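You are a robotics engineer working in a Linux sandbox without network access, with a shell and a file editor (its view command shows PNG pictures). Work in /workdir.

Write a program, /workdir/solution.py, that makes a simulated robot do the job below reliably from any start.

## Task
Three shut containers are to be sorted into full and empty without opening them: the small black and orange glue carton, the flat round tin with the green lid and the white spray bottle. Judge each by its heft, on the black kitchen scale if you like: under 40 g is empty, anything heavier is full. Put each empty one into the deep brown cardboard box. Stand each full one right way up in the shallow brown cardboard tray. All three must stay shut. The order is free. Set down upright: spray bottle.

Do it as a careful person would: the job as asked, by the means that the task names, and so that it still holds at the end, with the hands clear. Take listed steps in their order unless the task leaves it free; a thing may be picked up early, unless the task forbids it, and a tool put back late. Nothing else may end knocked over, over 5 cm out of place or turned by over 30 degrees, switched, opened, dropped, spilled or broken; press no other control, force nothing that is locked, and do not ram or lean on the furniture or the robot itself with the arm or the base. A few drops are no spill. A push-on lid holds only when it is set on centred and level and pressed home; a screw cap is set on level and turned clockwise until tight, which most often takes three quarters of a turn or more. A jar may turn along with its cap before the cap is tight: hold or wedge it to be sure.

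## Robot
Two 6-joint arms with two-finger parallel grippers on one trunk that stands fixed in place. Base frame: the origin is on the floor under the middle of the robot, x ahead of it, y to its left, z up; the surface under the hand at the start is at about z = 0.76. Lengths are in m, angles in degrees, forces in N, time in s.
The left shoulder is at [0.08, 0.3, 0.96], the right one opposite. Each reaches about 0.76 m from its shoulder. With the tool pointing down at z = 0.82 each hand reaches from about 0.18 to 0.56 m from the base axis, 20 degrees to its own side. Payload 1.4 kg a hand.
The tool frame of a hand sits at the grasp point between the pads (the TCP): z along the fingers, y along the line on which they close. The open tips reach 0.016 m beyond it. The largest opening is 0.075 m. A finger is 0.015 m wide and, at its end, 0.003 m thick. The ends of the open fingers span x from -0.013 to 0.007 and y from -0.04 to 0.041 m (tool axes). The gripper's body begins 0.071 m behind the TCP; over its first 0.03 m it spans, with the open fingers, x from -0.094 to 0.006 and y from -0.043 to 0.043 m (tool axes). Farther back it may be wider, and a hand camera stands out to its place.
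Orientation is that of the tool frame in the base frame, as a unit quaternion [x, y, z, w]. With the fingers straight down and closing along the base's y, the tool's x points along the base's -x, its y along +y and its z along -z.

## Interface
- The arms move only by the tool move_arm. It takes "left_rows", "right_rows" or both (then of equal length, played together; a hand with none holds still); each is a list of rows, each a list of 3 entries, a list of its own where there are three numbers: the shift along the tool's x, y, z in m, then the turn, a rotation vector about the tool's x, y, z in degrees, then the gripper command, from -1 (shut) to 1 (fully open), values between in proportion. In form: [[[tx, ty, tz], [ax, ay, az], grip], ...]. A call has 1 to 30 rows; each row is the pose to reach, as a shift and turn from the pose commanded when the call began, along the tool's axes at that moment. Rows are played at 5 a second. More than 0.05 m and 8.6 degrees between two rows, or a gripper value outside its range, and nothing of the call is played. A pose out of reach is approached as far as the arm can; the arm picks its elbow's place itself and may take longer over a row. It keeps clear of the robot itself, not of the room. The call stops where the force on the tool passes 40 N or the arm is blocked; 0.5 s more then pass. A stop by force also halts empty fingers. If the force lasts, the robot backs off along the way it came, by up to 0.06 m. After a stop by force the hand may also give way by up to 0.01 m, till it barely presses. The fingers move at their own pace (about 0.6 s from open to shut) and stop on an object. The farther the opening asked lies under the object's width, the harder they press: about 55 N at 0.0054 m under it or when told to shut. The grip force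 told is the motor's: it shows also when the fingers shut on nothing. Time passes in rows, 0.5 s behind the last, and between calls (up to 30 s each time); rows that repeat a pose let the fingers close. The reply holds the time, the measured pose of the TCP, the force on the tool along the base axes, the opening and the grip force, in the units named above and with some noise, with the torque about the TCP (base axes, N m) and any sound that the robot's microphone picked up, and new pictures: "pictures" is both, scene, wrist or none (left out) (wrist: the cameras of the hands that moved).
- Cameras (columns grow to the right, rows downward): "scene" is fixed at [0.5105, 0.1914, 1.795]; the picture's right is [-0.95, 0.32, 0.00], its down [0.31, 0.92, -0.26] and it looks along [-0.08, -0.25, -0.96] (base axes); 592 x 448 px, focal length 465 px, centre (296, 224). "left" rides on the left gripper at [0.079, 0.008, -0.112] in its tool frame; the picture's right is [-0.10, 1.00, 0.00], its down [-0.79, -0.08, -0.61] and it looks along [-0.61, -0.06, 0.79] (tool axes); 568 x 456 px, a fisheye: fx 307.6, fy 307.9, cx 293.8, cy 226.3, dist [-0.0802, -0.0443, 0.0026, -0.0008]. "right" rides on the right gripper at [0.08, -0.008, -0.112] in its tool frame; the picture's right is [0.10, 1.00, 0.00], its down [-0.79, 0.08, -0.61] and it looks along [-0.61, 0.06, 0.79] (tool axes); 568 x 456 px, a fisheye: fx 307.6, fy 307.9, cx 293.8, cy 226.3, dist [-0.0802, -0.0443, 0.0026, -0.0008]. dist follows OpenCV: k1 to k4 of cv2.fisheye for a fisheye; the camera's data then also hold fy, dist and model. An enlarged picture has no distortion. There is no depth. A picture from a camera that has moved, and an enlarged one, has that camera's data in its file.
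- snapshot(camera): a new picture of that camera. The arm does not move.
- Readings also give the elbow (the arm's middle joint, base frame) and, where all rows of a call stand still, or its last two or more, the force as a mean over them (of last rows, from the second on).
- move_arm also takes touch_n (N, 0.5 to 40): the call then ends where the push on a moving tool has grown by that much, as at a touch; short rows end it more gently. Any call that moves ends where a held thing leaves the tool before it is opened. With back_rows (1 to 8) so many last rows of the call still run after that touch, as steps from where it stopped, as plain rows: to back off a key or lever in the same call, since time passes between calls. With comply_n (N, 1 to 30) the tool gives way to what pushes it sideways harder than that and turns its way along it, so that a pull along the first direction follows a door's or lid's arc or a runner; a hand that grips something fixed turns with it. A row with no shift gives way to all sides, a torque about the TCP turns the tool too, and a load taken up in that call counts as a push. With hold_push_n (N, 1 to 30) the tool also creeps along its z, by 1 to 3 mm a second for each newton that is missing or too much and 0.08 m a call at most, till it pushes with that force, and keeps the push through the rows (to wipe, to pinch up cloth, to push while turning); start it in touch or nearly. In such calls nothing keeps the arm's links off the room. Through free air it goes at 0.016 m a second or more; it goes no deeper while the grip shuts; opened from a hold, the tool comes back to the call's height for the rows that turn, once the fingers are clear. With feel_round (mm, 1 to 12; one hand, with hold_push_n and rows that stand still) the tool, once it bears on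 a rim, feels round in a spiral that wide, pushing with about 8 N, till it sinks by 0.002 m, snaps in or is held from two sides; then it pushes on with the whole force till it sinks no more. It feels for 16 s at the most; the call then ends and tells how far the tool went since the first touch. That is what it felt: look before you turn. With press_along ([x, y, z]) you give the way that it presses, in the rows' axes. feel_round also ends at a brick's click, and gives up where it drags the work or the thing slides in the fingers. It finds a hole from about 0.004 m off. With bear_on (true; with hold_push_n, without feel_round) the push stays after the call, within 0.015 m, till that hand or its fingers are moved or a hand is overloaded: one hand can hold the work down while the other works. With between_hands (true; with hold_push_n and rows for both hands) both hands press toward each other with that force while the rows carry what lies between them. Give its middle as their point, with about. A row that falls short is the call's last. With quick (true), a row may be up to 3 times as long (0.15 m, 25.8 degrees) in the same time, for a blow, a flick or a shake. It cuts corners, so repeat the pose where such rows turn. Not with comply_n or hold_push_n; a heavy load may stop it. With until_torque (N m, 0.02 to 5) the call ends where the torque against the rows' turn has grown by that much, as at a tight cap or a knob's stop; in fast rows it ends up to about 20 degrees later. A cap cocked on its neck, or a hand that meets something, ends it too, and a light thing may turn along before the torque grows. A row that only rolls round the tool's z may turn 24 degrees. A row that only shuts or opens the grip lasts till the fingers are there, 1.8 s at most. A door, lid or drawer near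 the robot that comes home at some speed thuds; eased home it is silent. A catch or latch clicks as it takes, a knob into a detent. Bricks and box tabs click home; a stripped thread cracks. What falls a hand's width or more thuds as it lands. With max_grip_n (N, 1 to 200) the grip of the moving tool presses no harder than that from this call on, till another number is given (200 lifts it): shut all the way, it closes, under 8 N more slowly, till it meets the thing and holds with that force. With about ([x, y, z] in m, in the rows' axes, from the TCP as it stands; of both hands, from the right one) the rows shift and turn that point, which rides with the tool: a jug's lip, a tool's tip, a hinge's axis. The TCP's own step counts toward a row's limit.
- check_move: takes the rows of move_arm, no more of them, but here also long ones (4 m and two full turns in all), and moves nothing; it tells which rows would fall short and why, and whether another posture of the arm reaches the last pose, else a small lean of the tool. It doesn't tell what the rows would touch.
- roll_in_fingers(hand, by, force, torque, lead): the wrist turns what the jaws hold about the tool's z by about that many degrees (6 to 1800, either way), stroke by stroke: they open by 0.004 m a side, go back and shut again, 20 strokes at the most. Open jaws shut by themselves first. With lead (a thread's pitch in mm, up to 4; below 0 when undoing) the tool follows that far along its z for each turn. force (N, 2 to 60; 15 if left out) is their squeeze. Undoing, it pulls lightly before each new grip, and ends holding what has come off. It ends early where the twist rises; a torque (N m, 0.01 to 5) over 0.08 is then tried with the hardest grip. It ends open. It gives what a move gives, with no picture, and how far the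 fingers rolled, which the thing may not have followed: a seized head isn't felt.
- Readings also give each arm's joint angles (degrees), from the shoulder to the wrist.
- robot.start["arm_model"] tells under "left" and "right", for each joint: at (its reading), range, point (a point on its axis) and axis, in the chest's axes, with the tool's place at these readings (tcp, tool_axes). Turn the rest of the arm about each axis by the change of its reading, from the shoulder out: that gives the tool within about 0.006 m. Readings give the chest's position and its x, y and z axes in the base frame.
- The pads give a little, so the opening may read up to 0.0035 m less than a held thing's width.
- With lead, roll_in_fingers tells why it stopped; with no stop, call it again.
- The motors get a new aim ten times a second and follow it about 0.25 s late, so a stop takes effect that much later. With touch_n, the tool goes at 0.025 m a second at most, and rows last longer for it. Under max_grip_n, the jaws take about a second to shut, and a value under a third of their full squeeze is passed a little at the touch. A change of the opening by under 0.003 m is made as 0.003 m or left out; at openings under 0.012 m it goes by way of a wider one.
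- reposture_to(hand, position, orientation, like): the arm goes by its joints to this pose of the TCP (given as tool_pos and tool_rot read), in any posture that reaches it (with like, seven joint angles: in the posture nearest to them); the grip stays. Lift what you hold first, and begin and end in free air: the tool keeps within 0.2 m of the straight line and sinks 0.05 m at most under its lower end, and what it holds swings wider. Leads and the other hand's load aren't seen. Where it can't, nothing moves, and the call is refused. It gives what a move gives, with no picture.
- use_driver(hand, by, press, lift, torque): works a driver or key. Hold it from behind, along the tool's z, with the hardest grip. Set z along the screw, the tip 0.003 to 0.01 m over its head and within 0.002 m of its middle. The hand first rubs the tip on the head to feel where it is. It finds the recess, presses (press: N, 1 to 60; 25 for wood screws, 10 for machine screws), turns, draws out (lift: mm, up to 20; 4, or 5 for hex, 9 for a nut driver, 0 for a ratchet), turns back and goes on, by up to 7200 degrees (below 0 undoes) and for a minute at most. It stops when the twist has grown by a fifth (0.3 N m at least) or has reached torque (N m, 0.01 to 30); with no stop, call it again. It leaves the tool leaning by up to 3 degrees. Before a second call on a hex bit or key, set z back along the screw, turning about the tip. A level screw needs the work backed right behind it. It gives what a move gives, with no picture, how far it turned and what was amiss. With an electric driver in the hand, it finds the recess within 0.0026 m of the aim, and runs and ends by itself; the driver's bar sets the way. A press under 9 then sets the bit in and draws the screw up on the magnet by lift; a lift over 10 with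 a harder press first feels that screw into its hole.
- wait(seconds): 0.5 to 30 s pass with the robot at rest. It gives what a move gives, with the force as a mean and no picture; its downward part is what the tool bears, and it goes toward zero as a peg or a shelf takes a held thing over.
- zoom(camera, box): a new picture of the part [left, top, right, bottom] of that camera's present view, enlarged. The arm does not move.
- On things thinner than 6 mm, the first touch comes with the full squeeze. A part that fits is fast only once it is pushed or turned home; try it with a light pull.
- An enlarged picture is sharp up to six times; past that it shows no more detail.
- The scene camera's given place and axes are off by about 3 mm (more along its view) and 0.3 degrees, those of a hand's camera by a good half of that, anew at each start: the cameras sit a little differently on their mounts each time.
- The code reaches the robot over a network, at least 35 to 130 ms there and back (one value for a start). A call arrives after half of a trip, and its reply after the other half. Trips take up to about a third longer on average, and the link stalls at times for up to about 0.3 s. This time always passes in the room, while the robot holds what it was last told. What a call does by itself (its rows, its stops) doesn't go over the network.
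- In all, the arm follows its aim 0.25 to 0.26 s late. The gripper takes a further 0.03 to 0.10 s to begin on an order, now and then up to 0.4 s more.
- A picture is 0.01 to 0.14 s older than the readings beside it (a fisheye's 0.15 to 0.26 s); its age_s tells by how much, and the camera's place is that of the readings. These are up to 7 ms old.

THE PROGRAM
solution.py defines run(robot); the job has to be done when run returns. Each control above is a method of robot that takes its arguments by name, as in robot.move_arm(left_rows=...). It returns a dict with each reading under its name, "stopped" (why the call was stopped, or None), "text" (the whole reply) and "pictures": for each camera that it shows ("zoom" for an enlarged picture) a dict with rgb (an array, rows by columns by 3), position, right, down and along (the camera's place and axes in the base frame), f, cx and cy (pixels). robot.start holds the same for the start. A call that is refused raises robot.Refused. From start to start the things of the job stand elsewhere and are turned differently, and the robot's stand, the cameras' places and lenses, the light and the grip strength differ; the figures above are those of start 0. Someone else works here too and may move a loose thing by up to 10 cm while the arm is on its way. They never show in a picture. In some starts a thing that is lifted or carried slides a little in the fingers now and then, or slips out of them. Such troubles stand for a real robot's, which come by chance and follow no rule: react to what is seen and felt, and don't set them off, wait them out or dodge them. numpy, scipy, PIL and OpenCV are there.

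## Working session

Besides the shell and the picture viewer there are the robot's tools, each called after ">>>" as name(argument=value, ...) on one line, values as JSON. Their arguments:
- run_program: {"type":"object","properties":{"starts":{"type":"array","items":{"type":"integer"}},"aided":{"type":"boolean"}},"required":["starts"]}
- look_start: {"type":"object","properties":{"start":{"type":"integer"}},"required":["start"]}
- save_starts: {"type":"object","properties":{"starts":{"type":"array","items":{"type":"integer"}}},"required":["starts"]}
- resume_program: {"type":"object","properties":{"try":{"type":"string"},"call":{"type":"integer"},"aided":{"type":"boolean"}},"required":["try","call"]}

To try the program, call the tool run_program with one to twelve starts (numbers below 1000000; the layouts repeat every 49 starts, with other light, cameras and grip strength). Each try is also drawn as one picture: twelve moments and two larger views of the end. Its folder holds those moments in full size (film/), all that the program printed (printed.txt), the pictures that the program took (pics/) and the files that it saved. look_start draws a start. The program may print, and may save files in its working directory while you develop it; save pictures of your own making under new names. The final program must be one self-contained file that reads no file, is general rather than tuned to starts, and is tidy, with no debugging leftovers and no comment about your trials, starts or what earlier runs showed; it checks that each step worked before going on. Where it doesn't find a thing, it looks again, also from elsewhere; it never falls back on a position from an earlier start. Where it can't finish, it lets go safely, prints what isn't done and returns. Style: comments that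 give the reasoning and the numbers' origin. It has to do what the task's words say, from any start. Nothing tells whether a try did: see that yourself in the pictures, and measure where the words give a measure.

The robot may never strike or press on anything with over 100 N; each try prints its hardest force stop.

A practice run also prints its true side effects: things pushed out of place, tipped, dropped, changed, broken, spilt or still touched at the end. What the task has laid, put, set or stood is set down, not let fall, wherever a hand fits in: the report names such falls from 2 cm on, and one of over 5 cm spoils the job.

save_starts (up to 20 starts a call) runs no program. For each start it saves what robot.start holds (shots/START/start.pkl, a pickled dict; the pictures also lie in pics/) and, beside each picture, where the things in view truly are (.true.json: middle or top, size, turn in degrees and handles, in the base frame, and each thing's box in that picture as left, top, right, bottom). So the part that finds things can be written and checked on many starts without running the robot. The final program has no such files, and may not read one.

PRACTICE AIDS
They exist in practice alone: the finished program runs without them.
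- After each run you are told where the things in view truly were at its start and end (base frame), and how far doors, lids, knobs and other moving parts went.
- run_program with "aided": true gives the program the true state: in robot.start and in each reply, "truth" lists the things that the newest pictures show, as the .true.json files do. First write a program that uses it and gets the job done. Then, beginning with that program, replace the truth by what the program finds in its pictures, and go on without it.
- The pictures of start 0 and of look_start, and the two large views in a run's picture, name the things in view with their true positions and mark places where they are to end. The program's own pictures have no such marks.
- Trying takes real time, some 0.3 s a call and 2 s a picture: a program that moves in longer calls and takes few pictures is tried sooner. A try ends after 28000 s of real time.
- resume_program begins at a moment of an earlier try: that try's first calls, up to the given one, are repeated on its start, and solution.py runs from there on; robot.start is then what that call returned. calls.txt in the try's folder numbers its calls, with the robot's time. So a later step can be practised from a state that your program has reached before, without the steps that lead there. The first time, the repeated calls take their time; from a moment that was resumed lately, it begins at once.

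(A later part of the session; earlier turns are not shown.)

```bash
cd /workdir; cat src/50_job.py
```

```text
# ---------------------------------------------------------------------------------------------
# The job
# ---------------------------------------------------------------------------------------------

# Metres a row (at 5 rows a second). The soft arm swings wide of a fast path by centimetres.
FAST, CARRYING, SLOW = 0.04, 0.02, 0.008
SURELY_HEAVY = 2.5                 # N: well over both 40 g and what the joints' friction can feign
PAYLOAD = 13.7                     # N, from the robot's description
MOST_STEPS = 30


class Job:
    def __init__(self, robot):
        self.robot, self.ready = robot, False
        self.arms = [Arm(robot, name) for name in SIDES]
        self.things = {}
        self.planner = Planner(self.things)
        self.lookout = Lookout(robot, self.arms, self.planner)
        self.goals = {}                # "box" or "tray" for each container that has been judged
        # Only the bottle is large enough to be felt, so only it is first taken towards the tray.
        self.too_light_to_feel = {"carton", "tin"}
        self.weighed_as_it_lies = set()

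    # -- What is to be done ---------------------------------------------------------------------

    def stands_in(self, name):
        fixture = name in self.things and self.planner.under(self.things[name].place)
        return fixture.name if fixture else None

    def undone(self):
        return [name for name in CONTAINERS if name not in self.goals or self.stands_in(name) != self.goals[name]]

    def next_goal(self, name):
        return self.goals.get(name, "scale" if name in self.too_light_to_feel else "tray")

    def nearest_arm(self, place):
        return min(self.arms, key=lambda arm: norm(place - arm_base(arm.side)))

    # -- Moving the empty hand ------------------------------------------------------------------

    def travel(self, arm, path):
        """Follow a route, the slower the nearer it comes to anything."""
        room = self.planner.clearance(arm, path, arm.gap)
        arm.follow(path, np.clip(0.5 * minimum_filter1d(room, 9), 0.012, FAST))

    def let_go(self, arm):
        """Open the fingers and back off."""
        if arm.grasp:
            grasp, arm.grasp = arm.grasp, None
            arm.open(grasp.release)
            arm.way_out = grasp.backed_off(arm.pose())
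        if arm.way_out is not None:
            way_out, arm.way_out = arm.way_out, None
            arm.go(way_out, SLOW)

    def withdraw(self, arm):
        """Park out of the scene camera's way."""
        self.let_go(arm)
        if norm(arm.joints - PARKED) > rad(5):
            self.planner.care, self.planner.berths = 0.2, MARGINS[0][1]
            path = self.planner.route(arm, PARKED)
            if path is None:
                arm.go(raised(arm.pose(), 0.03), SLOW)
                raise Trouble(f"the {arm.name} arm finds no way out")
            self.travel(arm, path)
            arm.grip = 1.0
            arm.anchor(PARKED)
        if arm.gap < WIDE_OPEN - 0.002:
            arm.open(WIDE_OPEN)

    def visit(self, arm, place, distance, headings=(0, 20, -20, 45, -45)):
        """Bring the hand's camera to where it sees this place; False if there is no way."""
        self.planner.care, self.planner.berths = MARGINS[0]
        path = self.planner.vantage(arm, np.array(place), distance, headings)
        if path is not None:
            self.travel(arm, path)
        return path is not None

    def get_ready(self):
        """Clear the scene camera's view, find the things, and let each arm learn its errors."""
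        for arm in self.arms:
            # Up first, since the hands may start just over a box and nothing has been seen yet.
            arm.anchor(arm.joints)
            if arm.tcp[2] < TABLE + 0.2:
                arm.go(arm.pose() + [-0.03, 0, 0.07, 0, 0], CARRYING)
            arm.follow(np.linspace(arm.joints, PARKED, 20), FAST)
            arm.anchor(PARKED)
        self.lookout.survey()
        for arm in self.arms:
            # Far first, where much is in view; then nearer and turned, to tell the errors apart.
            for place, distance, headings in (((0.48, 0.15 * arm.side), 0.36, (0, 20, -20)),
                                              ((0.48, 0.3 * arm.side), 0.3, (30, 45, -30, 0)),
                                              ((0.52, 0.05 * arm.side), 0.3, (-30, -45, 30, 0))):
                if self.visit(arm, (*place, TABLE), distance, headings):
                    self.lookout.look(arm)
            self.withdraw(arm)
        self.ready = True

    def look_around(self):
        """Search with the hands' cameras for what the scene camera doesn't show."""
        for name in SHAPES:
            likely = [thing.place for thing in (self.lookout.last_seen.get(name), self.things.get("box")) if thing]
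            everywhere = [np.array([x, y, TABLE]) for x in (0.5, 0.65) for y in (-0.5, -0.25, 0, 0.25, 0.45)]
            for place in likely + everywhere:
                arm = self.nearest_arm(place)
                if name not in self.things:
                    self.withdraw(next(other for other in self.arms if other is not arm))
                    if self.visit(arm, place, 0.34):
                        view = self.lookout.look(arm)
                        self.lookout.search(arm.name, view, [name for name in SHAPES if name not in self.things])
        for arm in self.arms:
            self.withdraw(arm)

    def weigh(self, name):
        """Judge what lies on the scale; from other sides too if glare or a shadow spoils the display."""
        self.weighed_as_it_lies.add(name)       # if this fails, it is set down anew before the next try
        display = self.things["scale"].world([DISPLAY_X + 0.02, 0, 0.018])
        arm = self.nearest_arm(display)
        for distance, headings in ((0.25, (0, 15, -15)), (0.23, (35, 50, 25)), (0.23, (-35, -50, -25)), (0.32, (0, 20))):
            if self.visit(arm, display, distance, headings):
                grams = self.lookout.read_scale(arm)
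                self.lookout.look(arm, name)
                if grams and self.stands_in(name) == "scale":
                    self.goals[name] = "box" if grams < EMPTY_BELOW else "tray"
                    print(f"The {name} weighs {grams} g.")
                    return
        self.lookout.lose(name)
        raise Trouble(f"the scale shows no weight for the {name}")

    # -- Taking and setting down ----------------------------------------------------------------

    def take(self, arm, grasp):
        name, planned = grasp.taken.name, grasp.taken
        self.planner.tried.append((name, grasp.pose))
        self.travel(arm, grasp.route)
        if grasp.gap < WIDE_OPEN:
            arm.open(grasp.gap)
        # Look from the end of the route and once more half way in, just short of the thing.
        for share in (0.5, 0):
            self.lookout.look(arm, name)
            grasp.follow(self.things[name])
            if norm(grasp.taken.place - planned.place) > 0.02:
                raise Trouble(f"the {name} has been moved")
            arm.way_out = grasp.pose + grasp.back
            arm.go(grasp.pose + (share + 0.5) * grasp.back, SLOW, within=0.003, tries=2 - 2 * bool(share))
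            miss = arm.go(grasp.pose + share * grasp.back, SLOW, within=0.003, tries=2 - bool(share))
        if norm(miss) > 0.008:
            raise Trouble(f"the hand can't get round the {name}")
        arm.shut(GRIP_FORCE[name])
        # The pads give by up to 3.5 mm, and a thing that sits askew keeps them a little wider.
        if abs(arm.gap - grasp.width) > 0.007:
            arm.open(grasp.gap)
            raise Trouble(f"the fingers haven't closed on the {name}")
        grasp.closed_at(arm.pose())
        arm.grasp, arm.way_out = grasp, None

    def lift(self, arm):
        """Take up the weight by degrees, so that the arm neither sags nor drags the thing, and heft it."""
        start, name = arm.grasp.pose, arm.grasp.held.name
        miss = arm.go(raised(start, 0.012), SLOW)
        while miss[2] < -0.007:
            if arm.load > PAYLOAD:
                arm.relax()
                self.let_go(arm)
                raise Trouble(f"the {name} doesn't come up")
            arm.bear(arm.load + 1)
            arm.creep(arm.joints_for(raised(start, 0.008)))
            miss = arm.pose()[:3] - raised(start, 0.012)[:3]
        weight = arm.heft()
        arm.bear(weight if weight > SURELY_HEAVY else 0.0)
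        if weight <= SURELY_HEAVY:
            self.too_light_to_feel.add(name)
        elif name not in self.goals:
            self.goals[name] = "tray"
            print(f"The {name} weighs about {weight / 0.00981:.0f} g.")

    def plan_delivery(self, arm, goals):
        """(goal, pose, way) for the first of these (goal, test of the spot) that can be reached."""
        here, grasp = arm.pose(), arm.grasp
        for goal, then in [*goals, ("table", None)]:
            for self.planner.care, self.planner.berths in MARGINS:
                if goal == "table" or goal in self.things:
                    delivery = self.planner.delivery(arm, grasp, here, goal, then)
                    if delivery:
                        return goal, *delivery[1:]
        # With no other place for it, it goes back the way it came.
        return "table", grasp.pose, arm.way_to(here, np.r_[grasp.pose[:2], here[2], grasp.pose[3:]])

    def bring(self, arm, goals):
        """Carry the held thing to over its place, making sure that this is still as it was."""
        name = arm.grasp.held.name
        for _ in range(4):
            goal, pose, way = self.plan_delivery(arm, goals)
            arm.follow(arm.joints_for(np.vstack([arm.way_to(arm.pose(), way[0])[1:], way[1:]])), CARRYING)
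            before = dict(self.things)
            self.lookout.survey()
            if goal in self.things and name != "bottle":      # the bottle fills the hand camera's view
                self.lookout.look(arm, goal)
            moved = [other for other, thing in before.items() if other != name and (
                other not in self.things or norm(self.things[other].place - thing.place) > 0.008)]
            if not moved:
                return carried_along(pose, before[goal], self.things[goal]) if goal != "table" else pose
        raise Trouble("the things keep moving")

    def lower(self, arm, pose):
        """Let the held thing down until it stands, and return by how much that is too high."""
        if not arm.load:
            # Aim a little under the surface: the soft arm then rests the thing on it with about 1 N.
            return arm.go(raised(pose, -0.005), 0.005)[2] - 0.005
        # A heavy thing is felt to stand once 1.5 N of its weight have left the hand.
        weight, top = arm.heft(), arm.pose()[2] - pose[2]
        for height in np.arange(top - 0.005, -0.045, -0.005):
            arm.creep(arm.joints_for(raised(pose, height)), learning=0)
            if arm.heft() < weight - 1.5:
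                break
        return arm.pose()[2] - pose[2]

    def set_down(self, arm, pose):
        grasp, name = arm.grasp, arm.grasp.held.name
        arm.go(np.r_[pose[:2], arm.pose()[2], pose[3:]], SLOW, within=0.003, tries=2)
        arm.go(raised(pose, 0.02 if arm.load else 0.012), SLOW, within=0.004, tries=1)
        if self.lower(arm, pose) > 0.018:
            arm.go(raised(pose, 0.06), SLOW)
            raise Trouble(f"the {name} has met something on its way down")
        arm.relax()
        thing = grasp.thing_at(arm.pose())
        self.things[name] = thing.moved((self.planner.level(thing.place) - thing.place[2]) * UP)
        self.weighed_as_it_lies.discard(name)
        self.let_go(arm)
        self.lookout.look(arm, name)

    def move_next(self):
        """Move one container on: what lies on the scale first, the bottle that could tip last."""
        on_scale = [name for name in CONTAINERS if self.stands_in(name) == "scale"]
        names = sorted(self.undone(), key=lambda name: name not in on_scale)
        for (self.planner.care, self.planner.berths), name in itertools.product(MARGINS, names):
            goal = self.next_goal(name)
            occupied = goal == "scale" and any(other != name for other in on_scale)
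            if name in self.things and goal in self.things and not occupied:
                plan = self.planner.plan(self.arms, self.things[name], goal)
                if plan:
                    arm, grasp, first_goal, then = plan
                    self.take(arm, grasp)
                    self.lift(arm)
                    goals = [(first_goal, then)] if self.next_goal(name) == goal else [(self.next_goal(name), None)]
                    self.set_down(arm, self.bring(arm, goals))
                    return True
        return False

    def step(self):
        """One step from a fresh look. False when nothing more is to be done, or can be."""
        if not self.ready:
            self.get_ready()
        for arm in self.arms:
            if arm.holds():
                self.set_down(arm, self.bring(arm, [(self.next_goal(arm.grasp.held.name), None)]))
        for name in CONTAINERS:
            if self.stands_in(name) == "scale" and name not in {*self.goals, *self.weighed_as_it_lies}:
                self.weigh(name)
        for arm in self.arms:
            self.withdraw(arm)
        self.lookout.survey()
        if len(self.things) < len(SHAPES):
            self.look_around()
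        return self.move_next()

    def give_up(self, arm):
        """Put back what the hand still holds, and get it clear."""
        if arm.holds():
            self.set_down(arm, self.bring(arm, []))
        self.withdraw(arm)

    def attempt(self, action, *arguments):
        """What the action returns, or True (there is more to do) if it runs into trouble."""
        try:
            return action(*arguments)
        except (Trouble, self.robot.Refused) as trouble:
            print(f"Trying again: {trouble}.")
            return True

    def work(self):
        for _ in range(MOST_STEPS):
            if not self.attempt(self.step):
                break
        for arm in self.arms:
            for _ in range(3):
                if not self.attempt(self.give_up, arm):
                    break
        undone = self.undone()
        print(f"Not done: the {', the '.join(undone)}." if undone else "All three are sorted.")


def run(robot):
    Job(robot).work()
```

```bash
cd /workdir; cat src/40_plan.py
```

```text
# ---------------------------------------------------------------------------------------------
# Planning
# ---------------------------------------------------------------------------------------------

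FIXTURES = ("box", "tray", "scale")
CONTAINERS = ("carton", "tin", "bottle")
# The carton is light card and gets little; the full bottle hangs on friction alone and gets all.
GRIP_FORCE = {"carton": 8, "tin": 22, "bottle": 70}
CLUTTER_HEIGHT = 0.08              # other things on the table (card holders, cups) are lower
TRUNK = [Thing(name, [0, 0, 0], 0, Shape([Part(block(*size))])) for name, size in
         (("chest", (-0.08, 0.15, -0.385, 0.385, 0.8, 0.9)), ("mast", (-0.03, 0.09, -0.05, 0.05, 0.9, 1.8)))]
# How widely to keep off things, in the order in which it is tried: a factor on all margins, and
# extra berths. The bottle tips at under a newton; the box's rim would only flex at a graze.
MARGINS = ((1, {"bottle": 0.01}), (0.5, {"bottle": 0.01}), (0.5, {}), (0.2, {}), (0.2, {"box": -0.005}))


def carried_along(pose, before, after):
    """A pose that keeps its place relative to a thing whose known place has changed."""
    return np.r_[after.world(before.local(pose[:3])), pose[3] + wrap(after.yaw - before.yaw), pose[4]]


class Grasp:
    """A way to take a thing: the pose, the way there, the openings, and how the thing then hangs."""

    def __init__(self, thing, spot, tips, heading, tilt, width, gap, cost, square=True, deeper=0.0):
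        """The fingertips reach down to `tips` over the thing's foot, either side of `spot` in it.

        `square`: the pads close on flat sides, which turns the thing into line with them.
        """
        axes = pose_axes(np.array([0, 0, 0, heading, tilt]))
        pad = axes @ [-0.003, 0, 0.009] - deeper * turn(2, heading)[:, 0]
        lowest = (finger_outline(0)[0][:4] @ axes[2]).min()
        tcp = thing.world([*spot, tips]) - [pad[0], pad[1], lowest]
        self.pose = np.r_[tcp, heading, tilt]
        # Flat things are taken from straight above, a tall one along the fingers but never from below.
        self.back = np.r_[np.maximum(-0.075 * axes[:, 2], [-1, -1, 0]) if tips > 0.1 else 0.06 * UP, 0, 0]
        self.width, self.gap, self.cost, self.square = width, gap, cost, square
        self.release = min(gap, width + (0.035 if tips > 0.1 else 0.012))
        yaw = thing.yaw - heading
        aligned = np.pi * round(yaw / np.pi) if square else yaw
        offset = turn(2, -heading) @ (thing.world([*spot, 0]) - tcp) - turn(2, aligned) @ [*spot, 0]
        self.held = Thing(thing.name, offset, aligned, thing.shape)
        self.taken, self.route = thing, None

    def follow(self, thing):
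        """Shift the grasp to the thing as it has been seen anew."""
        self.back[:3] = turn(2, thing.yaw - self.taken.yaw) @ self.back[:3]
        self.pose, self.taken = carried_along(self.pose, self.taken, thing), thing

    def closed_at(self, pose):
        """The fingers centre the thing between them, but the rest of a miss stays in the hold."""
        miss = (pose - self.pose)[:3] @ turn(2, self.pose[3])
        self.held, self.pose = self.held.moved(-miss * [1, 0, 1]), pose

    def backed_off(self, pose):
        """Where the opened hand goes from this pose to get clear of the thing."""
        return pose + np.r_[turn(2, pose[3] - self.pose[3]) @ self.back[:3], 0, 0]

    def thing_at(self, pose):
        return Thing(self.held.name, pose[:3] + turn(2, pose[3]) @ self.held.place,
                     pose[3] + self.held.yaw, self.held.shape)

    def pose_for(self, places, headings):
        """The poses that put the held thing at these places."""
        return np.c_[places - turn(2, headings) @ self.held.place, headings,
                     np.full(len(headings), self.pose[4])]

    def held_points(self):
        """Points all over the held thing, in the tool frame."""
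        return self.held.world(self.held.shape.skin) @ turn(1, np.pi - self.pose[4])


def grasps_for(thing, side):
    """Ways to take a thing, with a cost that prefers a forgiving grasp and an easy posture."""
    bearing = np.arctan2(*(thing.place - arm_base(side))[1::-1])
    around = bearing + rad(np.arange(-100, 101, 10))
    if thing.name == "carton":
        # High up and across its width: that leaves the hand's wide part above the deep box's rim.
        for flip, tilt, gap in itertools.product((0, np.pi), range(-30, 51, 10), (WIDE_OPEN, 0.052)):
            yield Grasp(thing, (-0.002, 0), 0.009, thing.yaw + flip, rad(tilt), 0.034, gap,
                        abs(tilt) / 50 + (gap < WIDE_OPEN))
    elif thing.name == "tin":
        # The lid is wider than the body, so the pads must come down over its skirt.
        for heading, tilt in itertools.product(around, (10, 18, 25, 31, 38, 45)):
            yield Grasp(thing, (0, 0), 0.003, heading, rad(tilt), 0.066, WIDE_OPEN,
                        abs(heading - bearing) + abs(tilt - 25) / 50, square=False)
    else:
        # By the head's flat sides, over the neck and well behind the trigger: it then hangs plumb.
        for flip, skew, tilt, deeper in itertools.product((0, np.pi), (0, -10, 10, -20, 20, -28, 28),
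                                                          (35, 48, 60, 75, 88), (0.008, 0)):
            yield Grasp(thing, (0, 0), 0.234, thing.yaw + flip + rad(skew), rad(tilt), 0.024, WIDE_OPEN,
                        abs(skew) / 12 + abs(tilt - 60) / 50 + 0.3 * (not deeper), deeper=deeper)
        # Where the arm can't line up with the head, the round collar can be taken from the side.
        # Pointing a little upwards keeps the fingers' sloping backs under the head's tail.
        for heading, tilt, gap in itertools.product(around, (100, 110), (0.075, 0.06, 0.05)):
            yield Grasp(thing, (0, 0), 0.191, heading, rad(tilt), 0.0324, gap, 4 - 10 * gap, square=False)


def strain(joints):
    """A cost for postures near the joints' limits, where corrections would run out of room."""
    spare = np.minimum(joints - JOINT_LOW, JOINT_HIGH - joints).min(axis=(-1, -2))
    return np.maximum(0, 1 - spare / rad(20)) ** 2 * 3


class Planner:
    """Collision-free moves among the known things."""

    def __init__(self, things):
        self.things = things
        self.footprints, self.resting = [], []
        self.care, self.berths = MARGINS[0]
        self.random = np.random.default_rng(0)
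        self.tried = []                # (name, pose) of the grasps begun so far

    def chart(self):
        """Only the ground between the job's things is known to be table, and free of clutter."""
        for thing in self.things.values():
            self.footprints += list(thing.world(thing.shape.corners)[:, :2])
            # A box may overhang the table's edge, but its middle can't.
            self.resting += list(thing.place[:2] + ring(0.025, 0.025, 0, count=8)[:, :2])
        free, table = ConvexHull(self.footprints + [(0, 0.7), (0, -0.7)]), ConvexHull(self.resting)
        self.footprints, self.resting = list(free.points[free.vertices]), list(table.points[table.vertices])
        self.free, self.table = free.equations, table.equations

    def under(self, place):
        """The fixture that a thing at this place stands in or on, or None."""
        for name in FIXTURES:
            fixture = self.things.get(name)
            if fixture and np.all(abs(fixture.local(place)[:2]) < fixture.shape.corners.max(axis=0)[:2]):
                return fixture
        return None

    def level(self, place):
        fixture = self.under(place)
        return TABLE + (fixture.shape.parts[0].corners[:, 2].max() if fixture else 0)

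    def clearance(self, arm, joints, gap, grasp=None, ground=None, ignore=None):
        """For each row of joints, how far the arm and what it holds keep from everything.

        `ground` is the place at which the hand works: there the fingertips and the held thing
        may come down to the surface.
        """
        balls = hand_balls(gap)
        low = balls[:, 2] > 0
        slack = np.full(len(balls), 0.07)       # the things are sure to have a hand's room about them
        if grasp:
            held = grasp.held_points()
            balls = np.vstack([balls, np.c_[held, np.zeros(len(held))]])
            low, slack = np.r_[low, np.ones(len(held), bool)], np.r_[slack, np.full(len(held), 0.025)]
            ignore = grasp.held.name
        shape = joints.shape[:-1]
        joints = joints.reshape(-1, 6)
        result = np.full(len(joints), -1.0)
        valid = ~np.isnan(joints).any(axis=1)
        tcp, axes, links = arm.truly(joints[valid])
        forearm = links[:, 1:2] + (links[:, 2:3] - links[:, 1:2]) * np.linspace(0.4, 1, 5)[:, None]
        points = np.concatenate([tcp[:, None] + balls[:, :3] @ np.swapaxes(axes, 1, 2),
                                 forearm, links[:, 3:]], axis=1)
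        radius = np.r_[balls[:, 3], np.full(7, 0.045)]
        low, slack = np.r_[low, np.zeros(7, bool)], np.r_[slack, np.full(7, 0.07)]
        support = None if ground is None else self.under(ground)
        room = points[..., 2] - (TABLE if ground is None else self.level(ground) - 0.1 * low)
        room = np.minimum(room, np.maximum(points[..., 2] - TABLE - CLUTTER_HEIGHT,
                                           inside_by(self.free, points) + slack))
        for thing in [*TRUNK, *self.things.values()]:
            if thing.name != ignore:
                berth = self.berths.get(thing.name, 0)
                room = np.minimum(room, thing.distance(points, bare=thing is support) - berth)
        result[valid] = (room - radius).min(axis=1)
        return result.reshape(shape)

    def route(self, arm, goal):
        """A joint path for the empty hand, with as wide a margin as there is one with."""
        paths = (self.grow_route(arm, goal, 0.025 * care) for care in (1, 0.5, 0.2) if care >= self.care)
        return next((path for path in paths if path is not None), None)

    def grow_route(self, arm, goal, margin):
        """Free ways grow from both ends towards random postures until they meet."""
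        ends = np.array([arm.joints, goal])
        end_room, end_tcp = self.clearance(arm, ends, arm.gap), forward(arm.side, ends)[0]

        def free_part(a, b):
            path = np.linspace(a, b, 2 + int(abs(b - a).max() / rad(2)))
            # Near its ends the path need only be as free as the ends themselves.
            away = norm(forward(arm.side, path)[0][:, None] - end_tcp, axis=2)
            need = np.minimum(margin, (end_room - 0.003 + 0.15 * away).min(axis=1))
            blocked = self.clearance(arm, path, arm.gap) < need
            return (path[:int(0.7 * blocked.argmax())], False) if blocked.any() else (path, True)

        high = np.array([np.r_[q[0], PARKED[1:3], q[3:]] for q in ends])
        aims = [ends.mean(axis=0), (ends + high).mean(axis=0) / 2, high[1], high[0]]
        for k in range(150):
            towards_high = ends[k % 2] + self.random.random() * (high[k % 2] - ends[k % 2])
            aims.append(np.clip(towards_high + self.random.normal(0, 0.25, 6), JOINT_LOW, JOINT_HIGH))
        trees = [[ends[:1]], [ends[1:]]]
        for aim in aims:
            met = True
            for tree in trees:
                way = min(tree, key=lambda way: norm(way[-1] - aim))
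                more, arrived = free_part(way[-1], aim)
                tree.append(np.vstack([way, more]))
                met &= arrived
            if met:
                path = np.vstack([trees[0][-1], trees[1][-1][::-1]])
                for _ in range(12):                   # cut off detours
                    i, j = np.sort(self.random.choice(len(path), 2, replace=False))
                    cut, arrived = free_part(path[i], path[j])
                    path = np.vstack([path[:i], cut, path[j + 1:]]) if arrived else path
                return path
        return None

    def vantage(self, arm, target, distance, headings=(0, 20, -20, 45, -45), margin=0.03):
        """A path to where the hand's camera sees the target from that far, beyond the fingertips."""
        bearing = np.arctan2(*(target - arm_base(arm.side))[1::-1])
        for heading, tilt in itertools.product(headings, (5, 15, 25, 35, 45)):
            pose = np.r_[0, 0, 0, bearing + rad(heading), rad(tilt)]
            # 18 degrees off the tool's axis the camera has the widest free view.
            seen = LENS + distance * np.array([-np.sin(rad(18)), 0, np.cos(rad(18))])
            pose[:3] = target - pose_axes(pose) @ seen
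            joints = arm.joints_for(pose)
            if self.clearance(arm, joints, arm.gap) > margin:
                path = self.route(arm, joints)
                if path is not None:
                    return path
        return None

    def takes(self, arm, thing):
        """The grasps that this arm can make, best first."""
        grasps, result = list(grasps_for(thing, arm.side)), []
        ways = arm.joints_for(np.array([[g.pose + share * g.back for share in np.linspace(0, 1, 5)]
                                        + [raised(g.pose, 0.03)] for g in grasps]))
        for grasp, joints in zip(grasps, ways):
            # The thing is still there, so a grasp that was begun at the same pose has failed.
            failures = sum(name == thing.name and norm(pose[:3] - grasp.pose[:3]) < 0.02
                           and norm(wrap(pose[3:] - grasp.pose[3:])) < rad(15) for name, pose in self.tried)
            if np.isnan(joints).any() or failures >= 3:
                continue
            room = self.clearance(arm, joints, grasp.gap, ground=thing.place, ignore=thing.name).min()
            # The thing itself: with open fingers on the way in, and with nearly shut ones.
            checks = [(grasp.gap, share) for share in np.linspace(0, 0.6, 6)]
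            checks += [] if grasp.square else [(grasp.width + 0.006, 0)]
            fits = min((thing.distance((grasp.pose + share * grasp.back)[:3]
                                       + hand_balls(gap)[:, :3] @ pose_axes(grasp.pose).T)
                        - hand_balls(gap)[:, 3]).min() for gap, share in checks)
            if room > 0.007 * self.care and fits > 0.002:
                lens = (grasp.pose + grasp.back / 2)[:3] + pose_axes(grasp.pose) @ LENS
                blind = any(other.hides(grasp.pose[None, :3], lens)[0]
                            for other in self.things.values() if other.name != thing.name)
                grasp.cost += (100 * max(0, 0.02 - room) + 200 * max(0, 0.004 - fits) + strain(joints)
                               + failures + 2 * blind)
                result.append(grasp)
        return sorted(result, key=lambda grasp: grasp.cost)

    def spots(self, arm, grasp, goal):
        """Poses that set the held thing down at the goal, and how much each is disliked."""
        if goal == "table":
            places = np.array([(x, y, TABLE) for x in np.arange(0.25, 0.7, 0.03)
                               for y in np.arange(-0.3, 0.31, 0.03)])
            places = places[(inside_by(self.table, places) > 0.01) & [not self.under(p) for p in places]]
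            costs = 8 * norm(places[:, :2] - [0.42, 0], axis=1)       # both arms reach there with ease
            headings = rad(np.arange(0, 360, 20))
        else:
            fixture = self.things[goal]
            xs, ys = {"scale": ((0, 0.015, 0.03), (-0.02, 0, 0.02)), "box": ((-0.03, 0, 0.03), (0,)),
                      "tray": (np.arange(-0.07, 0.071, 0.01), (-0.028, 0, 0.028))}[goal]
            local = np.array([(x, y, 0) for x in xs for y in ys])
            places = fixture.world(local)
            places[:, 2] = self.level(fixture.place)
            costs = 10 * abs(local[:, 1]) + 5 * abs(local[:, 0])
            if goal == "tray":      # at one end, to leave room; a tall thing at the far one
                costs -= 25 * abs(local[:, 0])
                costs -= 60 * (grasp.held.shape.height - 0.05) * (norm(places[:, :2], axis=1) - norm(fixture.place[:2]))
            headings = fixture.yaw - grasp.held.yaw + rad(np.arange(0, 360, 15))
        count = len(places)
        places, costs = np.repeat(places, len(headings), axis=0), np.repeat(costs, len(headings))
        poses = grasp.pose_for(places, np.tile(headings, count))
        if goal == "scale":         # wholly on the platform, clear of the display
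            corners = grasp.held.world(grasp.held.shape.corners)
            corners = fixture.local(poses[:, None, :3] + corners @ np.swapaxes(turn(2, poses[:, 3]), 1, 2))
            on = np.all((corners[..., :2] > [-0.06, -0.08]) & (corners[..., :2] < [0.105, 0.08]), axis=(1, 2))
            poses, costs = poses[on], costs[on]
        return poses, costs

    def carry(self, arm, grasp, start, end):
        """The lowest way from one pose to another: up, across over the table, and down."""
        foot = -grasp.held.place[2]
        margin = 0.018 * self.care
        across = unit((end - start)[1::-1] * [-1, 1])
        # What slips should land on the table, whose edge faces the robot.
        edge = min(start[0], end[0], np.min(self.resting, axis=0)[0]) - 0.005 - 0.2 * (1 - self.care)
        for height in TABLE + foot + np.array([0.056, 0.08, 0.112, 0.14, 0.18]):
            up, over = (np.r_[pose[:2], height, pose[3:]] for pose in (start, end))
            if np.isnan(arm.joints_for(up)).any():      # at full stretch it can only rise by coming nearer
                up[:2] += 0.35 * (height - start[2]) * unit(arm_base(arm.side)[:2] - start[:2])
                rise = arm.joints_for(arm.way_to(start, up)[1:])
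                if self.clearance(arm, rise, grasp.width, grasp, grasp.thing_at(start).place).min() < margin / 3:
                    continue
            if np.isnan(arm.joints_for(np.vstack([arm.way_to(start, up), arm.way_to(over, end)]))).any():
                continue
            # Beside a wall the ends may be tight, but they must be free above what is below them.
            ends = self.clearance(arm, arm.joints_for(np.array([up, over, raised(up, -0.012), raised(over, -0.012)])),
                                  grasp.width, grasp)
            if ends[:2].min() < margin / 3 or ends.min() < 0:
                continue
            for aside in (0, 0.04, -0.04, 0.08, -0.08, 0.13, -0.13, 0.19, -0.19):
                way = arm.way_to(up, over)
                way[:, :2] += np.outer(np.sin(np.linspace(0, np.pi, len(way))), aside * across)
                joints = arm.joints_for(way)
                if np.isnan(joints).any() or abs(np.diff(joints, axis=0)).max() > 0.35 or way[:, 0].min() < edge:
                    continue
                need = np.minimum(*(ends[k] - 0.002 + 0.2 * norm((way - way[-k])[:, :2], axis=1) for k in (0, 1)))
                need = np.minimum(margin, need)
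                if all(np.all(self.clearance(arm, joints[rows], grasp.width, grasp) >= need[rows])
                       for rows in (np.s_[2::5], np.s_[:])):      # a coarse pass first saves time
                    return way
        return None

    def delivery(self, arm, grasp, start, goal, then=None):
        """Where and by which way to set the held thing down: (cost, pose, way across), or None.

        `then` can turn a spot down by the thing as it would stand there.
        """
        poses, costs = self.spots(arm, grasp, goal)
        joints = arm.joints_for(np.stack([raised(poses, dz) for dz in (0, 0.02, 0.045)] + [poses + grasp.back], axis=1))
        costs = costs + strain(joints) + 0.3 * abs(joints[:, 0, 5] - arm.joints_for(start, 1)[5])
        able = np.argsort(costs)[:min(400, np.isfinite(costs).sum())]       # NaN is sorted last
        if not len(able):
            return None
        poses, joints, costs = poses[able], joints[able], costs[able]
        ground = grasp.thing_at(poses[0]).place
        room = np.minimum(self.clearance(arm, joints[:, :3], grasp.release, grasp, ground).min(axis=1),
                          self.clearance(arm, joints[:, 3], grasp.release, None, ground, grasp.held.name))
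        wanted = 0.035 if goal == "table" else 0.02
        costs += 200 * np.maximum(0, wanted - room)
        order = [k for k in np.argsort(costs) if room[k] > 0.005 * self.care]
        for k in order[:2] + order[2:60:6]:
            way = self.carry(arm, grasp, start, poses[k])
            if way is not None and (then is None or then(grasp.thing_at(poses[k]))):
                return costs[k] + 10 * (way[0, 2] - poses[k, 2]), poses[k], way
        return None

    def transfer(self, arm, thing, goal, then=None, choices=3):
        """The best grasp by which this arm can bring a thing to the goal: (cost, grasp), or None."""
        plans, tried = [], set()
        for grasp in self.takes(arm, thing):
            # Grasps that hold the thing alike can be delivered alike.
            kind = (grasp.pose[4], grasp.width, round(np.cos(grasp.held.yaw), 1) * (thing.shape.period > 0))
            if kind not in tried:
                tried.add(kind)
                delivery = self.delivery(arm, grasp, grasp.pose, goal, then)
                grasp.route = delivery and self.route(arm, arm.joints_for(grasp.pose + grasp.back))
                if grasp.route is not None:
                    plans.append((grasp.cost + delivery[0], grasp))
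                if len(plans) == choices:
                    break
        return min(plans, key=lambda plan: plan[0], default=None)

    def onward(self, arm, goal):
        """A test of whether that arm could take a thing on to the goal from where it is set down."""
        answers = {}

        def test(thing):
            key = (*thing.place.round(2), round(thing.yaw, 1) * (thing.shape.period > 0))
            if key not in answers and sum(not a for a in answers.values()) < 6:    # else it's hopeless
                answers[key] = self.transfer(arm, thing, goal, choices=1) is not None
            return answers.get(key, False)
        return test

    def plan(self, arms, thing, goal):
        """(arm, grasp, goal, then) of the next move: to the goal, or to within the other arm's reach."""
        direct = [(plan, arm) for arm in arms if (plan := self.transfer(arm, thing, goal))]
        if direct:
            (_, grasp), arm = min(direct, key=lambda option: option[0][0])
            return arm, grasp, goal, None
        finisher = min(arms, key=lambda arm: norm(self.things[goal].place - arm_base(arm.side)))
        for arm in sorted(arms, key=lambda arm: arm is finisher):
            plan = self.transfer(arm, thing, "table", self.onward(finisher, goal), choices=1)
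            if plan:
                return arm, plan[1], "table", self.onward(finisher, goal)
        return None
```

```bash
cd /workdir; cat src/45_lookout.py; cat dev/debug.py
```

```text
# ---------------------------------------------------------------------------------------------
# Keeping track of the things
# ---------------------------------------------------------------------------------------------

WITHIN_REACH = (0.25, 0.88, -0.7, 0.6)      # x and y limits of the table that the arms can work on


class Lookout:
    """Keeps the known things, and what is known of the arms' errors, true to the pictures."""

    def __init__(self, robot, arms, planner):
        self.robot, self.arms, self.planner, self.things = robot, arms, planner, planner.things
        self.last_seen = {}

    def held(self):
        """Bring the places of held things up to date, and return their names."""
        carried = [arm.grasp.thing_at(arm.pose()) for arm in self.arms if arm.grasp]
        self.things.update((thing.name, thing) for thing in carried)
        return [thing.name for thing in carried]

    def lose(self, name):
        if name in self.things:
            self.last_seen[name] = self.things.pop(name)

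    def view(self, camera, box=None):
        """A new picture, or an enlarged part of one, with the robot blocked out."""
        if box:
            view = View(self.robot.zoom(camera=camera, box=box)["pictures"]["zoom"])
        else:
            view = View(self.robot.snapshot(camera=camera)["pictures"][camera])
        for arm in self.arms:
            if camera == arm.name:      # its place is reckoned from the readings and shares their errors
                tcp, axes, _ = arm.truly(arm.joints)
                view.shift(np.r_[rotation_vector(axes @ arm.axes.T), tcp - arm.tcp], arm.tcp)
            if camera in (arm.name, "scene"):
                for body in arm.bodies(whole=camera == "scene"):
                    view.block_out(body)
        return view

    def close_up(self, camera, view, points):
        pixels, size = view.project(points), np.array(view.rgb.shape[1::-1])
        middle = (pixels.min(axis=0) + pixels.max(axis=0)) / 2
        half = np.minimum(np.maximum(np.ptp(pixels, axis=0) / 2 + 10, 40), size / 2)
        middle = np.clip(middle, half, size - half)
        return self.view(camera, np.r_[middle - half, middle + half].astype(int).tolist())

    def taken(self, thing, unsure):
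        """Whether a known thing of the same kind stands there already."""
        return any(other.overlaps(thing) for name, other in self.things.items()
                   if name not in unsure and name != thing.name and (name in FIXTURES) == (thing.name in FIXTURES))

    def sightings(self, camera, view, name, unsure):
        """Places where the view shows this thing, as (how well, thing), each checked close up."""
        others, shape, found = list(self.things.values()), SHAPES[name], []
        for score, thing in candidates(view, name, shape, TABLE, WITHIN_REACH, 4):
            if name in CONTAINERS:      # on the scale or in a box it is a little nearer the camera
                sight = thing.place + shape.plan[0, 0, 2] * UP - view.eye
                thing = thing.moved(sight / sight[2] * (self.planner.level(thing.place) - TABLE))
            if name == "scale":
                thing = right_way_round(view, thing, others)
            thing = fit(view, [thing], [0.01], others, (3, 2, 2))[0][0]
            borne, share = support(view, thing, others)
            again = any(norm(thing.place - other.place) < 0.01 for _, other in found)
            if (score > 0.45 and borne > 0.5 and share > 0.25 and tints_fit(view, thing, others)
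                    and not again and not self.taken(thing, unsure)):
                if camera == "scene":
                    close = self.close_up(camera, view, thing.world(shape.corners))
                    thing = fit(close, [thing], [0.005], others, (12, 8, 5, 3))[0][0]
                    borne = (borne + support(close, thing, others)[0]) / 2
                if borne > 0.6:
                    found.append((borne + score, thing))
        return found

    def search(self, camera, view, names):
        """Look for these things, and put them on the list where they are found."""
        unsure = set(names)
        # Box and tray look alike from above, so they compete for the same sightings.
        for rivals in (("box", "tray"), ("scale",), ("bottle",), ("carton",), ("tin",)):
            found = [pair for name in rivals if name in names for pair in self.sightings(camera, view, name, unsure)]
            for _, thing in sorted(found, key=lambda pair: -pair[0]):
                if thing.name in unsure and not self.taken(thing, unsure):
                    self.things[thing.name] = thing
                    unsure.remove(thing.name)
        if len(self.things) > 0:
            self.planner.chart()

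    def survey(self):
        """Check all things with the scene camera, and search for those that aren't where they were."""
        view, held = self.view("scene"), self.held()
        others = list(self.things.values())
        doubted = [name for name in SHAPES if name not in self.things]
        for thing in others:
            # Hand and scene camera may disagree by a few millimetres without anything having moved.
            seen = fit(view, [thing], [0.004], others, (3, 2, 2))[0][0]
            borne, share = support(view, seen, others)
            if thing.name not in held and share > 0.25:
                if borne < 0.75 or norm(seen.place - thing.place) > 0.004:
                    doubted.append(thing.name)
                if borne < 0.4 and share > 0.4:
                    self.lose(thing.name)
        self.search("scene", view, doubted)

    def look(self, arm, target=None):
        """Correct the arm's readings, and the target's place, by a picture of the hand's camera."""
        effect, before = arm.expect()
        view, pivot, held = self.view(arm.name), arm.truly(arm.joints)[0], self.held()
        others = list(self.things.values())
        in_sight = {thing.name: visible_edges(view, thing, others)[1] for thing in others if thing.name not in held}
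        things = [thing for thing in others if in_sight.get(thing.name, 0) > 0.1]
        if in_sight.get(target, 0) < 0.2:       # behind a wall or the fingers it can't be checked
            target = None

        def attempt(things, pan, reaches):
            trial, spin = copy.copy(view), view.axes[:, :2] @ pan
            change = np.r_[spin, np.cross(view.eye - pivot, spin)]       # a turn about the lens
            trial.shift(change, pivot)
            leeways = [0.008 if thing.name == target else 0.002 for thing in things]
            fitted, change, after = fit(trial, things, leeways, others, reaches, (pivot + change[3:], before, change))
            supports = [support(trial, thing, others) for thing in fitted]
            score = sum((borne - 0.3) * share * (1 + (thing.name == target))
                        for thing, (borne, share) in zip(fitted, supports))
            return score, pan, trial, fitted, supports, change, after

        # A fit only finds edges within about 2 degrees, so it starts from a grid of camera turns
        # as wide as the doubt about the camera's aim and the target's place.
        distance = norm(self.things[target].place - view.eye) if target else 0.3
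        doubt = np.sqrt(np.trace(before[:3, :3]) / 3 + (np.trace(before[3:, 3:]) / 3 + 0.004 ** 2) / distance ** 2)
        grid = rad(2.5) * np.array(list(itertools.product(range(-4, 5), repeat=2)))
        best = max((attempt(things, pan, (10, 6, 3)) for pan in grid[norm(grid, axis=1) < 2.5 * doubt]),
                   key=lambda result: result[0])
        things = [thing for thing, (borne, _) in zip(things, best[4]) if borne > 0.4]
        score, _, view, fitted, supports, change, after = attempt(things, best[1], (10, 6, 4, 3, 2))
        believable = score > 0.1 and change @ np.linalg.solve(before, change) < 40
        if believable:
            arm.learn(effect, before, change, after)
        seen = [thing for thing, (borne, _) in zip(fitted, supports) if thing.name == target and borne > 0.5]
        if target and not (believable and seen):
            self.lose(target)
            raise Trouble(f"the {target} isn't where it was")
        self.things.update((thing.name, thing) for thing in seen)
        return view

    def read_scale(self, arm):
        """Grams on the display if two enlarged pictures agree on them, else None."""
        view, scale = self.look(arm, "scale"), self.things["scale"]
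        frame = scale.world(oblong(DISPLAY_X - 0.02, DISPLAY_X + 0.02, -0.04, 0.04, 0.018))
        readings = []
        for _ in range(2):
            close = self.close_up(arm.name, view, frame)
            readings.append(read_display(close, fit(close, [scale], [0.003], [], (16, 10, 6, 4))[0][0]))
        return readings[0] if readings[0] == readings[1] else None




# ===== development wrapper =====
import time as _time, pickle as _pickle, traceback as _tb
np.set_printoptions(precision=1, suppress=True, linewidth=220)
_LOG = open('log.txt', 'w'); _S = {'t': 0, 'n': 0, 'truth': {}, 'pic': 0, 'cpu': _time.process_time()}
_print = print
def log(*a): _print(f"[{_S['n']:3d} {_S['t']:5.1f} c{_time.process_time()-_S['cpu']:3.0f}]", *a, file=_LOG, flush=True)
def print(*a): log('PRINT', *a)
_NAMES = {'box': 'packing box', 'tray': 'box lid', 'scale': 'kitchen scale', 'bottle': 'spray bottle', 'carton': 'glue box', 'tin': 'tin lid'}
def _true(n):
    t = _S['truth'].get(_NAMES[n])
    if not t: return None
    yaw = rad(t['yaw']); p = np.array([*t['centre'][:2], t['foot_top_z'][0]])
    if n == 'carton': p = p + turn(2, yaw) @ [.007, 0, 0]
    if n == 'bottle': p = p + turn(2, yaw) @ [.003, 0, 0]
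    if n == 'scale': yaw += np.pi / 2
    if n == 'tin': p[2] -= .009; yaw = 0
    return Thing(n, p, yaw)
def _desc(t):
    s = f"{t.name}{t.place*1000}@{np.degrees(wrap(t.yaw)):.0f}"; T = _true(t.name)
    if T is not None:
        per = t.shape.period or 1e9
        s += f" err{(t.place-T.place)*1000}@{np.degrees(wrap((t.yaw-T.yaw)*2*np.pi/per)*per/2/np.pi)*(per<9):.0f}"
    return s
class _Robot:
    def __init__(s, r):
        s.r = r; s.start = r.start; s.Refused = r.Refused
        for t in r.start.get('truth') or []: _S['truth'][t['name']] = t
    def __getattr__(s, k):
        f = getattr(s.r, k)
        def g(**kw):
            rep = f(**kw); _S['n'] += 1; _S['t'] = rep.get('time_s', _S['t'])
            if k == 'snapshot':
                for t in rep.get('truth') or []: _S['truth'][t['name']] = t
            if rep.get('stopped'): log('STOPPED', rep['stopped'])
            for line in rep['text'].split('\n'):
                if 'sound' in line.lower() or 'heard' in line.lower(): log('SOUND', line)
            return rep
        return g
def _wrap(cls, name, after=None, before=None):
    f = getattr(cls, name)
    def g(*a, **k):
        if before: before(*a, **k)
        r = f(*a, **k)
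        if after: after(r, *a, **k)
        return r
    setattr(cls, name, g)
def _P(p): return np.r_[p[:3] * 1000, np.degrees(wrap(p[3:]))]
def _draw(view, things, tag):
    im = cv2.resize(np.ascontiguousarray(view.rgb[..., ::-1]), None, fx=1.5, fy=1.5, interpolation=cv2.INTER_CUBIC)
    m = cv2.resize(view.usable, im.shape[1::-1]) < .5; im[m] = im[m] * 0.6 + np.array([60, 0, 0])
    for t in things:
        for u in view.project(visible_edges(view, t, things)[0][:, 0]): cv2.circle(im, (int(u[0] * 1.5), int(u[1] * 1.5)), 1, (255, 0, 255), -1)
    cv2.imwrite(f"o{_S['n']:03d}_{tag}.jpg", im)
def _after_view(v, s, camera, box=None):
    if not box: _S['view'] = v
_wrap(Lookout, 'view', _after_view)
def _after_survey(r, s):
    v = _S['view']; O = list(s.things.values()); _draw(v, O, 'scene')
    log('survey', ' '.join('%s:%.2f/%.2f' % (t.name, *support(v, t, O)) for t in O))
    for t in O:
        if _S.get('last' + t.name) is not t: log('     ', _desc(t)); _S['last' + t.name] = t
_wrap(Lookout, 'survey', _after_survey)
_wrap(Lookout, 'sightings', lambda r, s, cam, v, n, *a: log('   sightings', cam, n, [(round(float(b), 2), (t.place[:2] * 1000).round().tolist()) for b, t in r]))
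_wrap(Lookout, 'lose', None, lambda s, n: log('LOSE', n))
_look = Lookout.look
def _look2(s, arm, target=None):
    p0 = arm.pose(); t0 = s.things.get(target); O0 = list(s.things.values())
    try: v = _look(s, arm, target)
    except Trouble: _draw(_S['view'], O0, 'fail' + arm.name); raise
    O = list(s.things.values()); _draw(v, O, arm.name)
    log('look', arm.name, target, 'dpose', _P(arm.pose() - p0), 'dthing', t0 and (s.things[target].place - t0.place)[:2] * 1000,
        ' '.join('%s:%.2f/%.2f' % (t.name, *u) for t in O if (u := support(v, t, O))[1] > .1), _desc(s.things[target]) if target else '')
    return v
Lookout.look = _look2
_wrap(Lookout, 'read_scale', lambda r, *a: log('read', r))
_wrap(Arm, 'go', lambda r, s, pose, *a, **k: log('   go', s.name, _P(pose), 'miss', _P(s.pose() - pose), 'load %.1f heft %.1f gap %.1f' % (s.load, s.heft(), s.gap * 1000)))
def _creep(r, s, q, learning=.5):
    t = s.grasp.thing_at(s.pose()); p, a, _ = forward(s.side, q)
    log('      creep', (t.place - [0, 0, TABLE]) * 1000, 'miss', (s.tcp - p) * 1000, np.degrees(s.joints - q)[1:4], 'load %.1f heft %.1f gap %.1f' % (s.load, s.heft(), s.gap * 1000))
_wrap(Arm, 'creep', _creep)
_wrap(Job, 'lower', lambda r, *a: log('LOWERED %.1f' % (r * 1000)))
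_wrap(Arm, 'shut', lambda r, s, f: log('   shut gap %.1f' % (s.gap * 1000), _P(s.pose())))
_wrap(Job, 'take', None, lambda s, arm, g: log('TAKE', arm.name, g.taken.name, _P(g.pose), 'gap', g.gap, 'cost %.1f' % g.cost, 'care', s.planner.care, "".join(s.planner.berths) or "-", 'skew %.0f' % np.degrees(wrap(g.pose[3] - g.taken.yaw))))
_wrap(Job, 'plan_delivery', lambda r, s, arm, goals: log('DELIVER', r[0], _P(r[1]), 'height %.0f' % (1000 * (r[2][0, 2] - r[1][2])), 'care', s.planner.care, "".join(s.planner.berths) or "-"))
_wrap(Job, 'set_down', None, lambda s, arm, pose: log('SETDOWN', _P(pose), 'at', _P(arm.pose())))
_wrap(Job, 'look_around', None, lambda s: log('LOOKAROUND', [n for n in SHAPES if n not in s.things]))
def _dump(s):
    _pickle.dump(({n: (t.place, t.yaw) for n, t in s.things.items()}, [a.errors for a in s.arms], s.planner.footprints, s.planner.resting,
                  {n: [s.next_goal(n)] * (n in s.undone()) for n in CONTAINERS}), open(f"s{_S['n']:03d}.pkl", 'wb'))
_wrap(Job, 'move_next', None, _dump)
_run = run
def run(robot):
    try: _run(_Robot(robot))
    except Exception: log(_tb.format_exc()); _print('CRASH', _tb.format_exc()[-300:])
    log('END'); _print('calls', _S['n'], 'time', _S['t'], 'cpu %.0f' % (_time.process_time() - _S['cpu']))
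```

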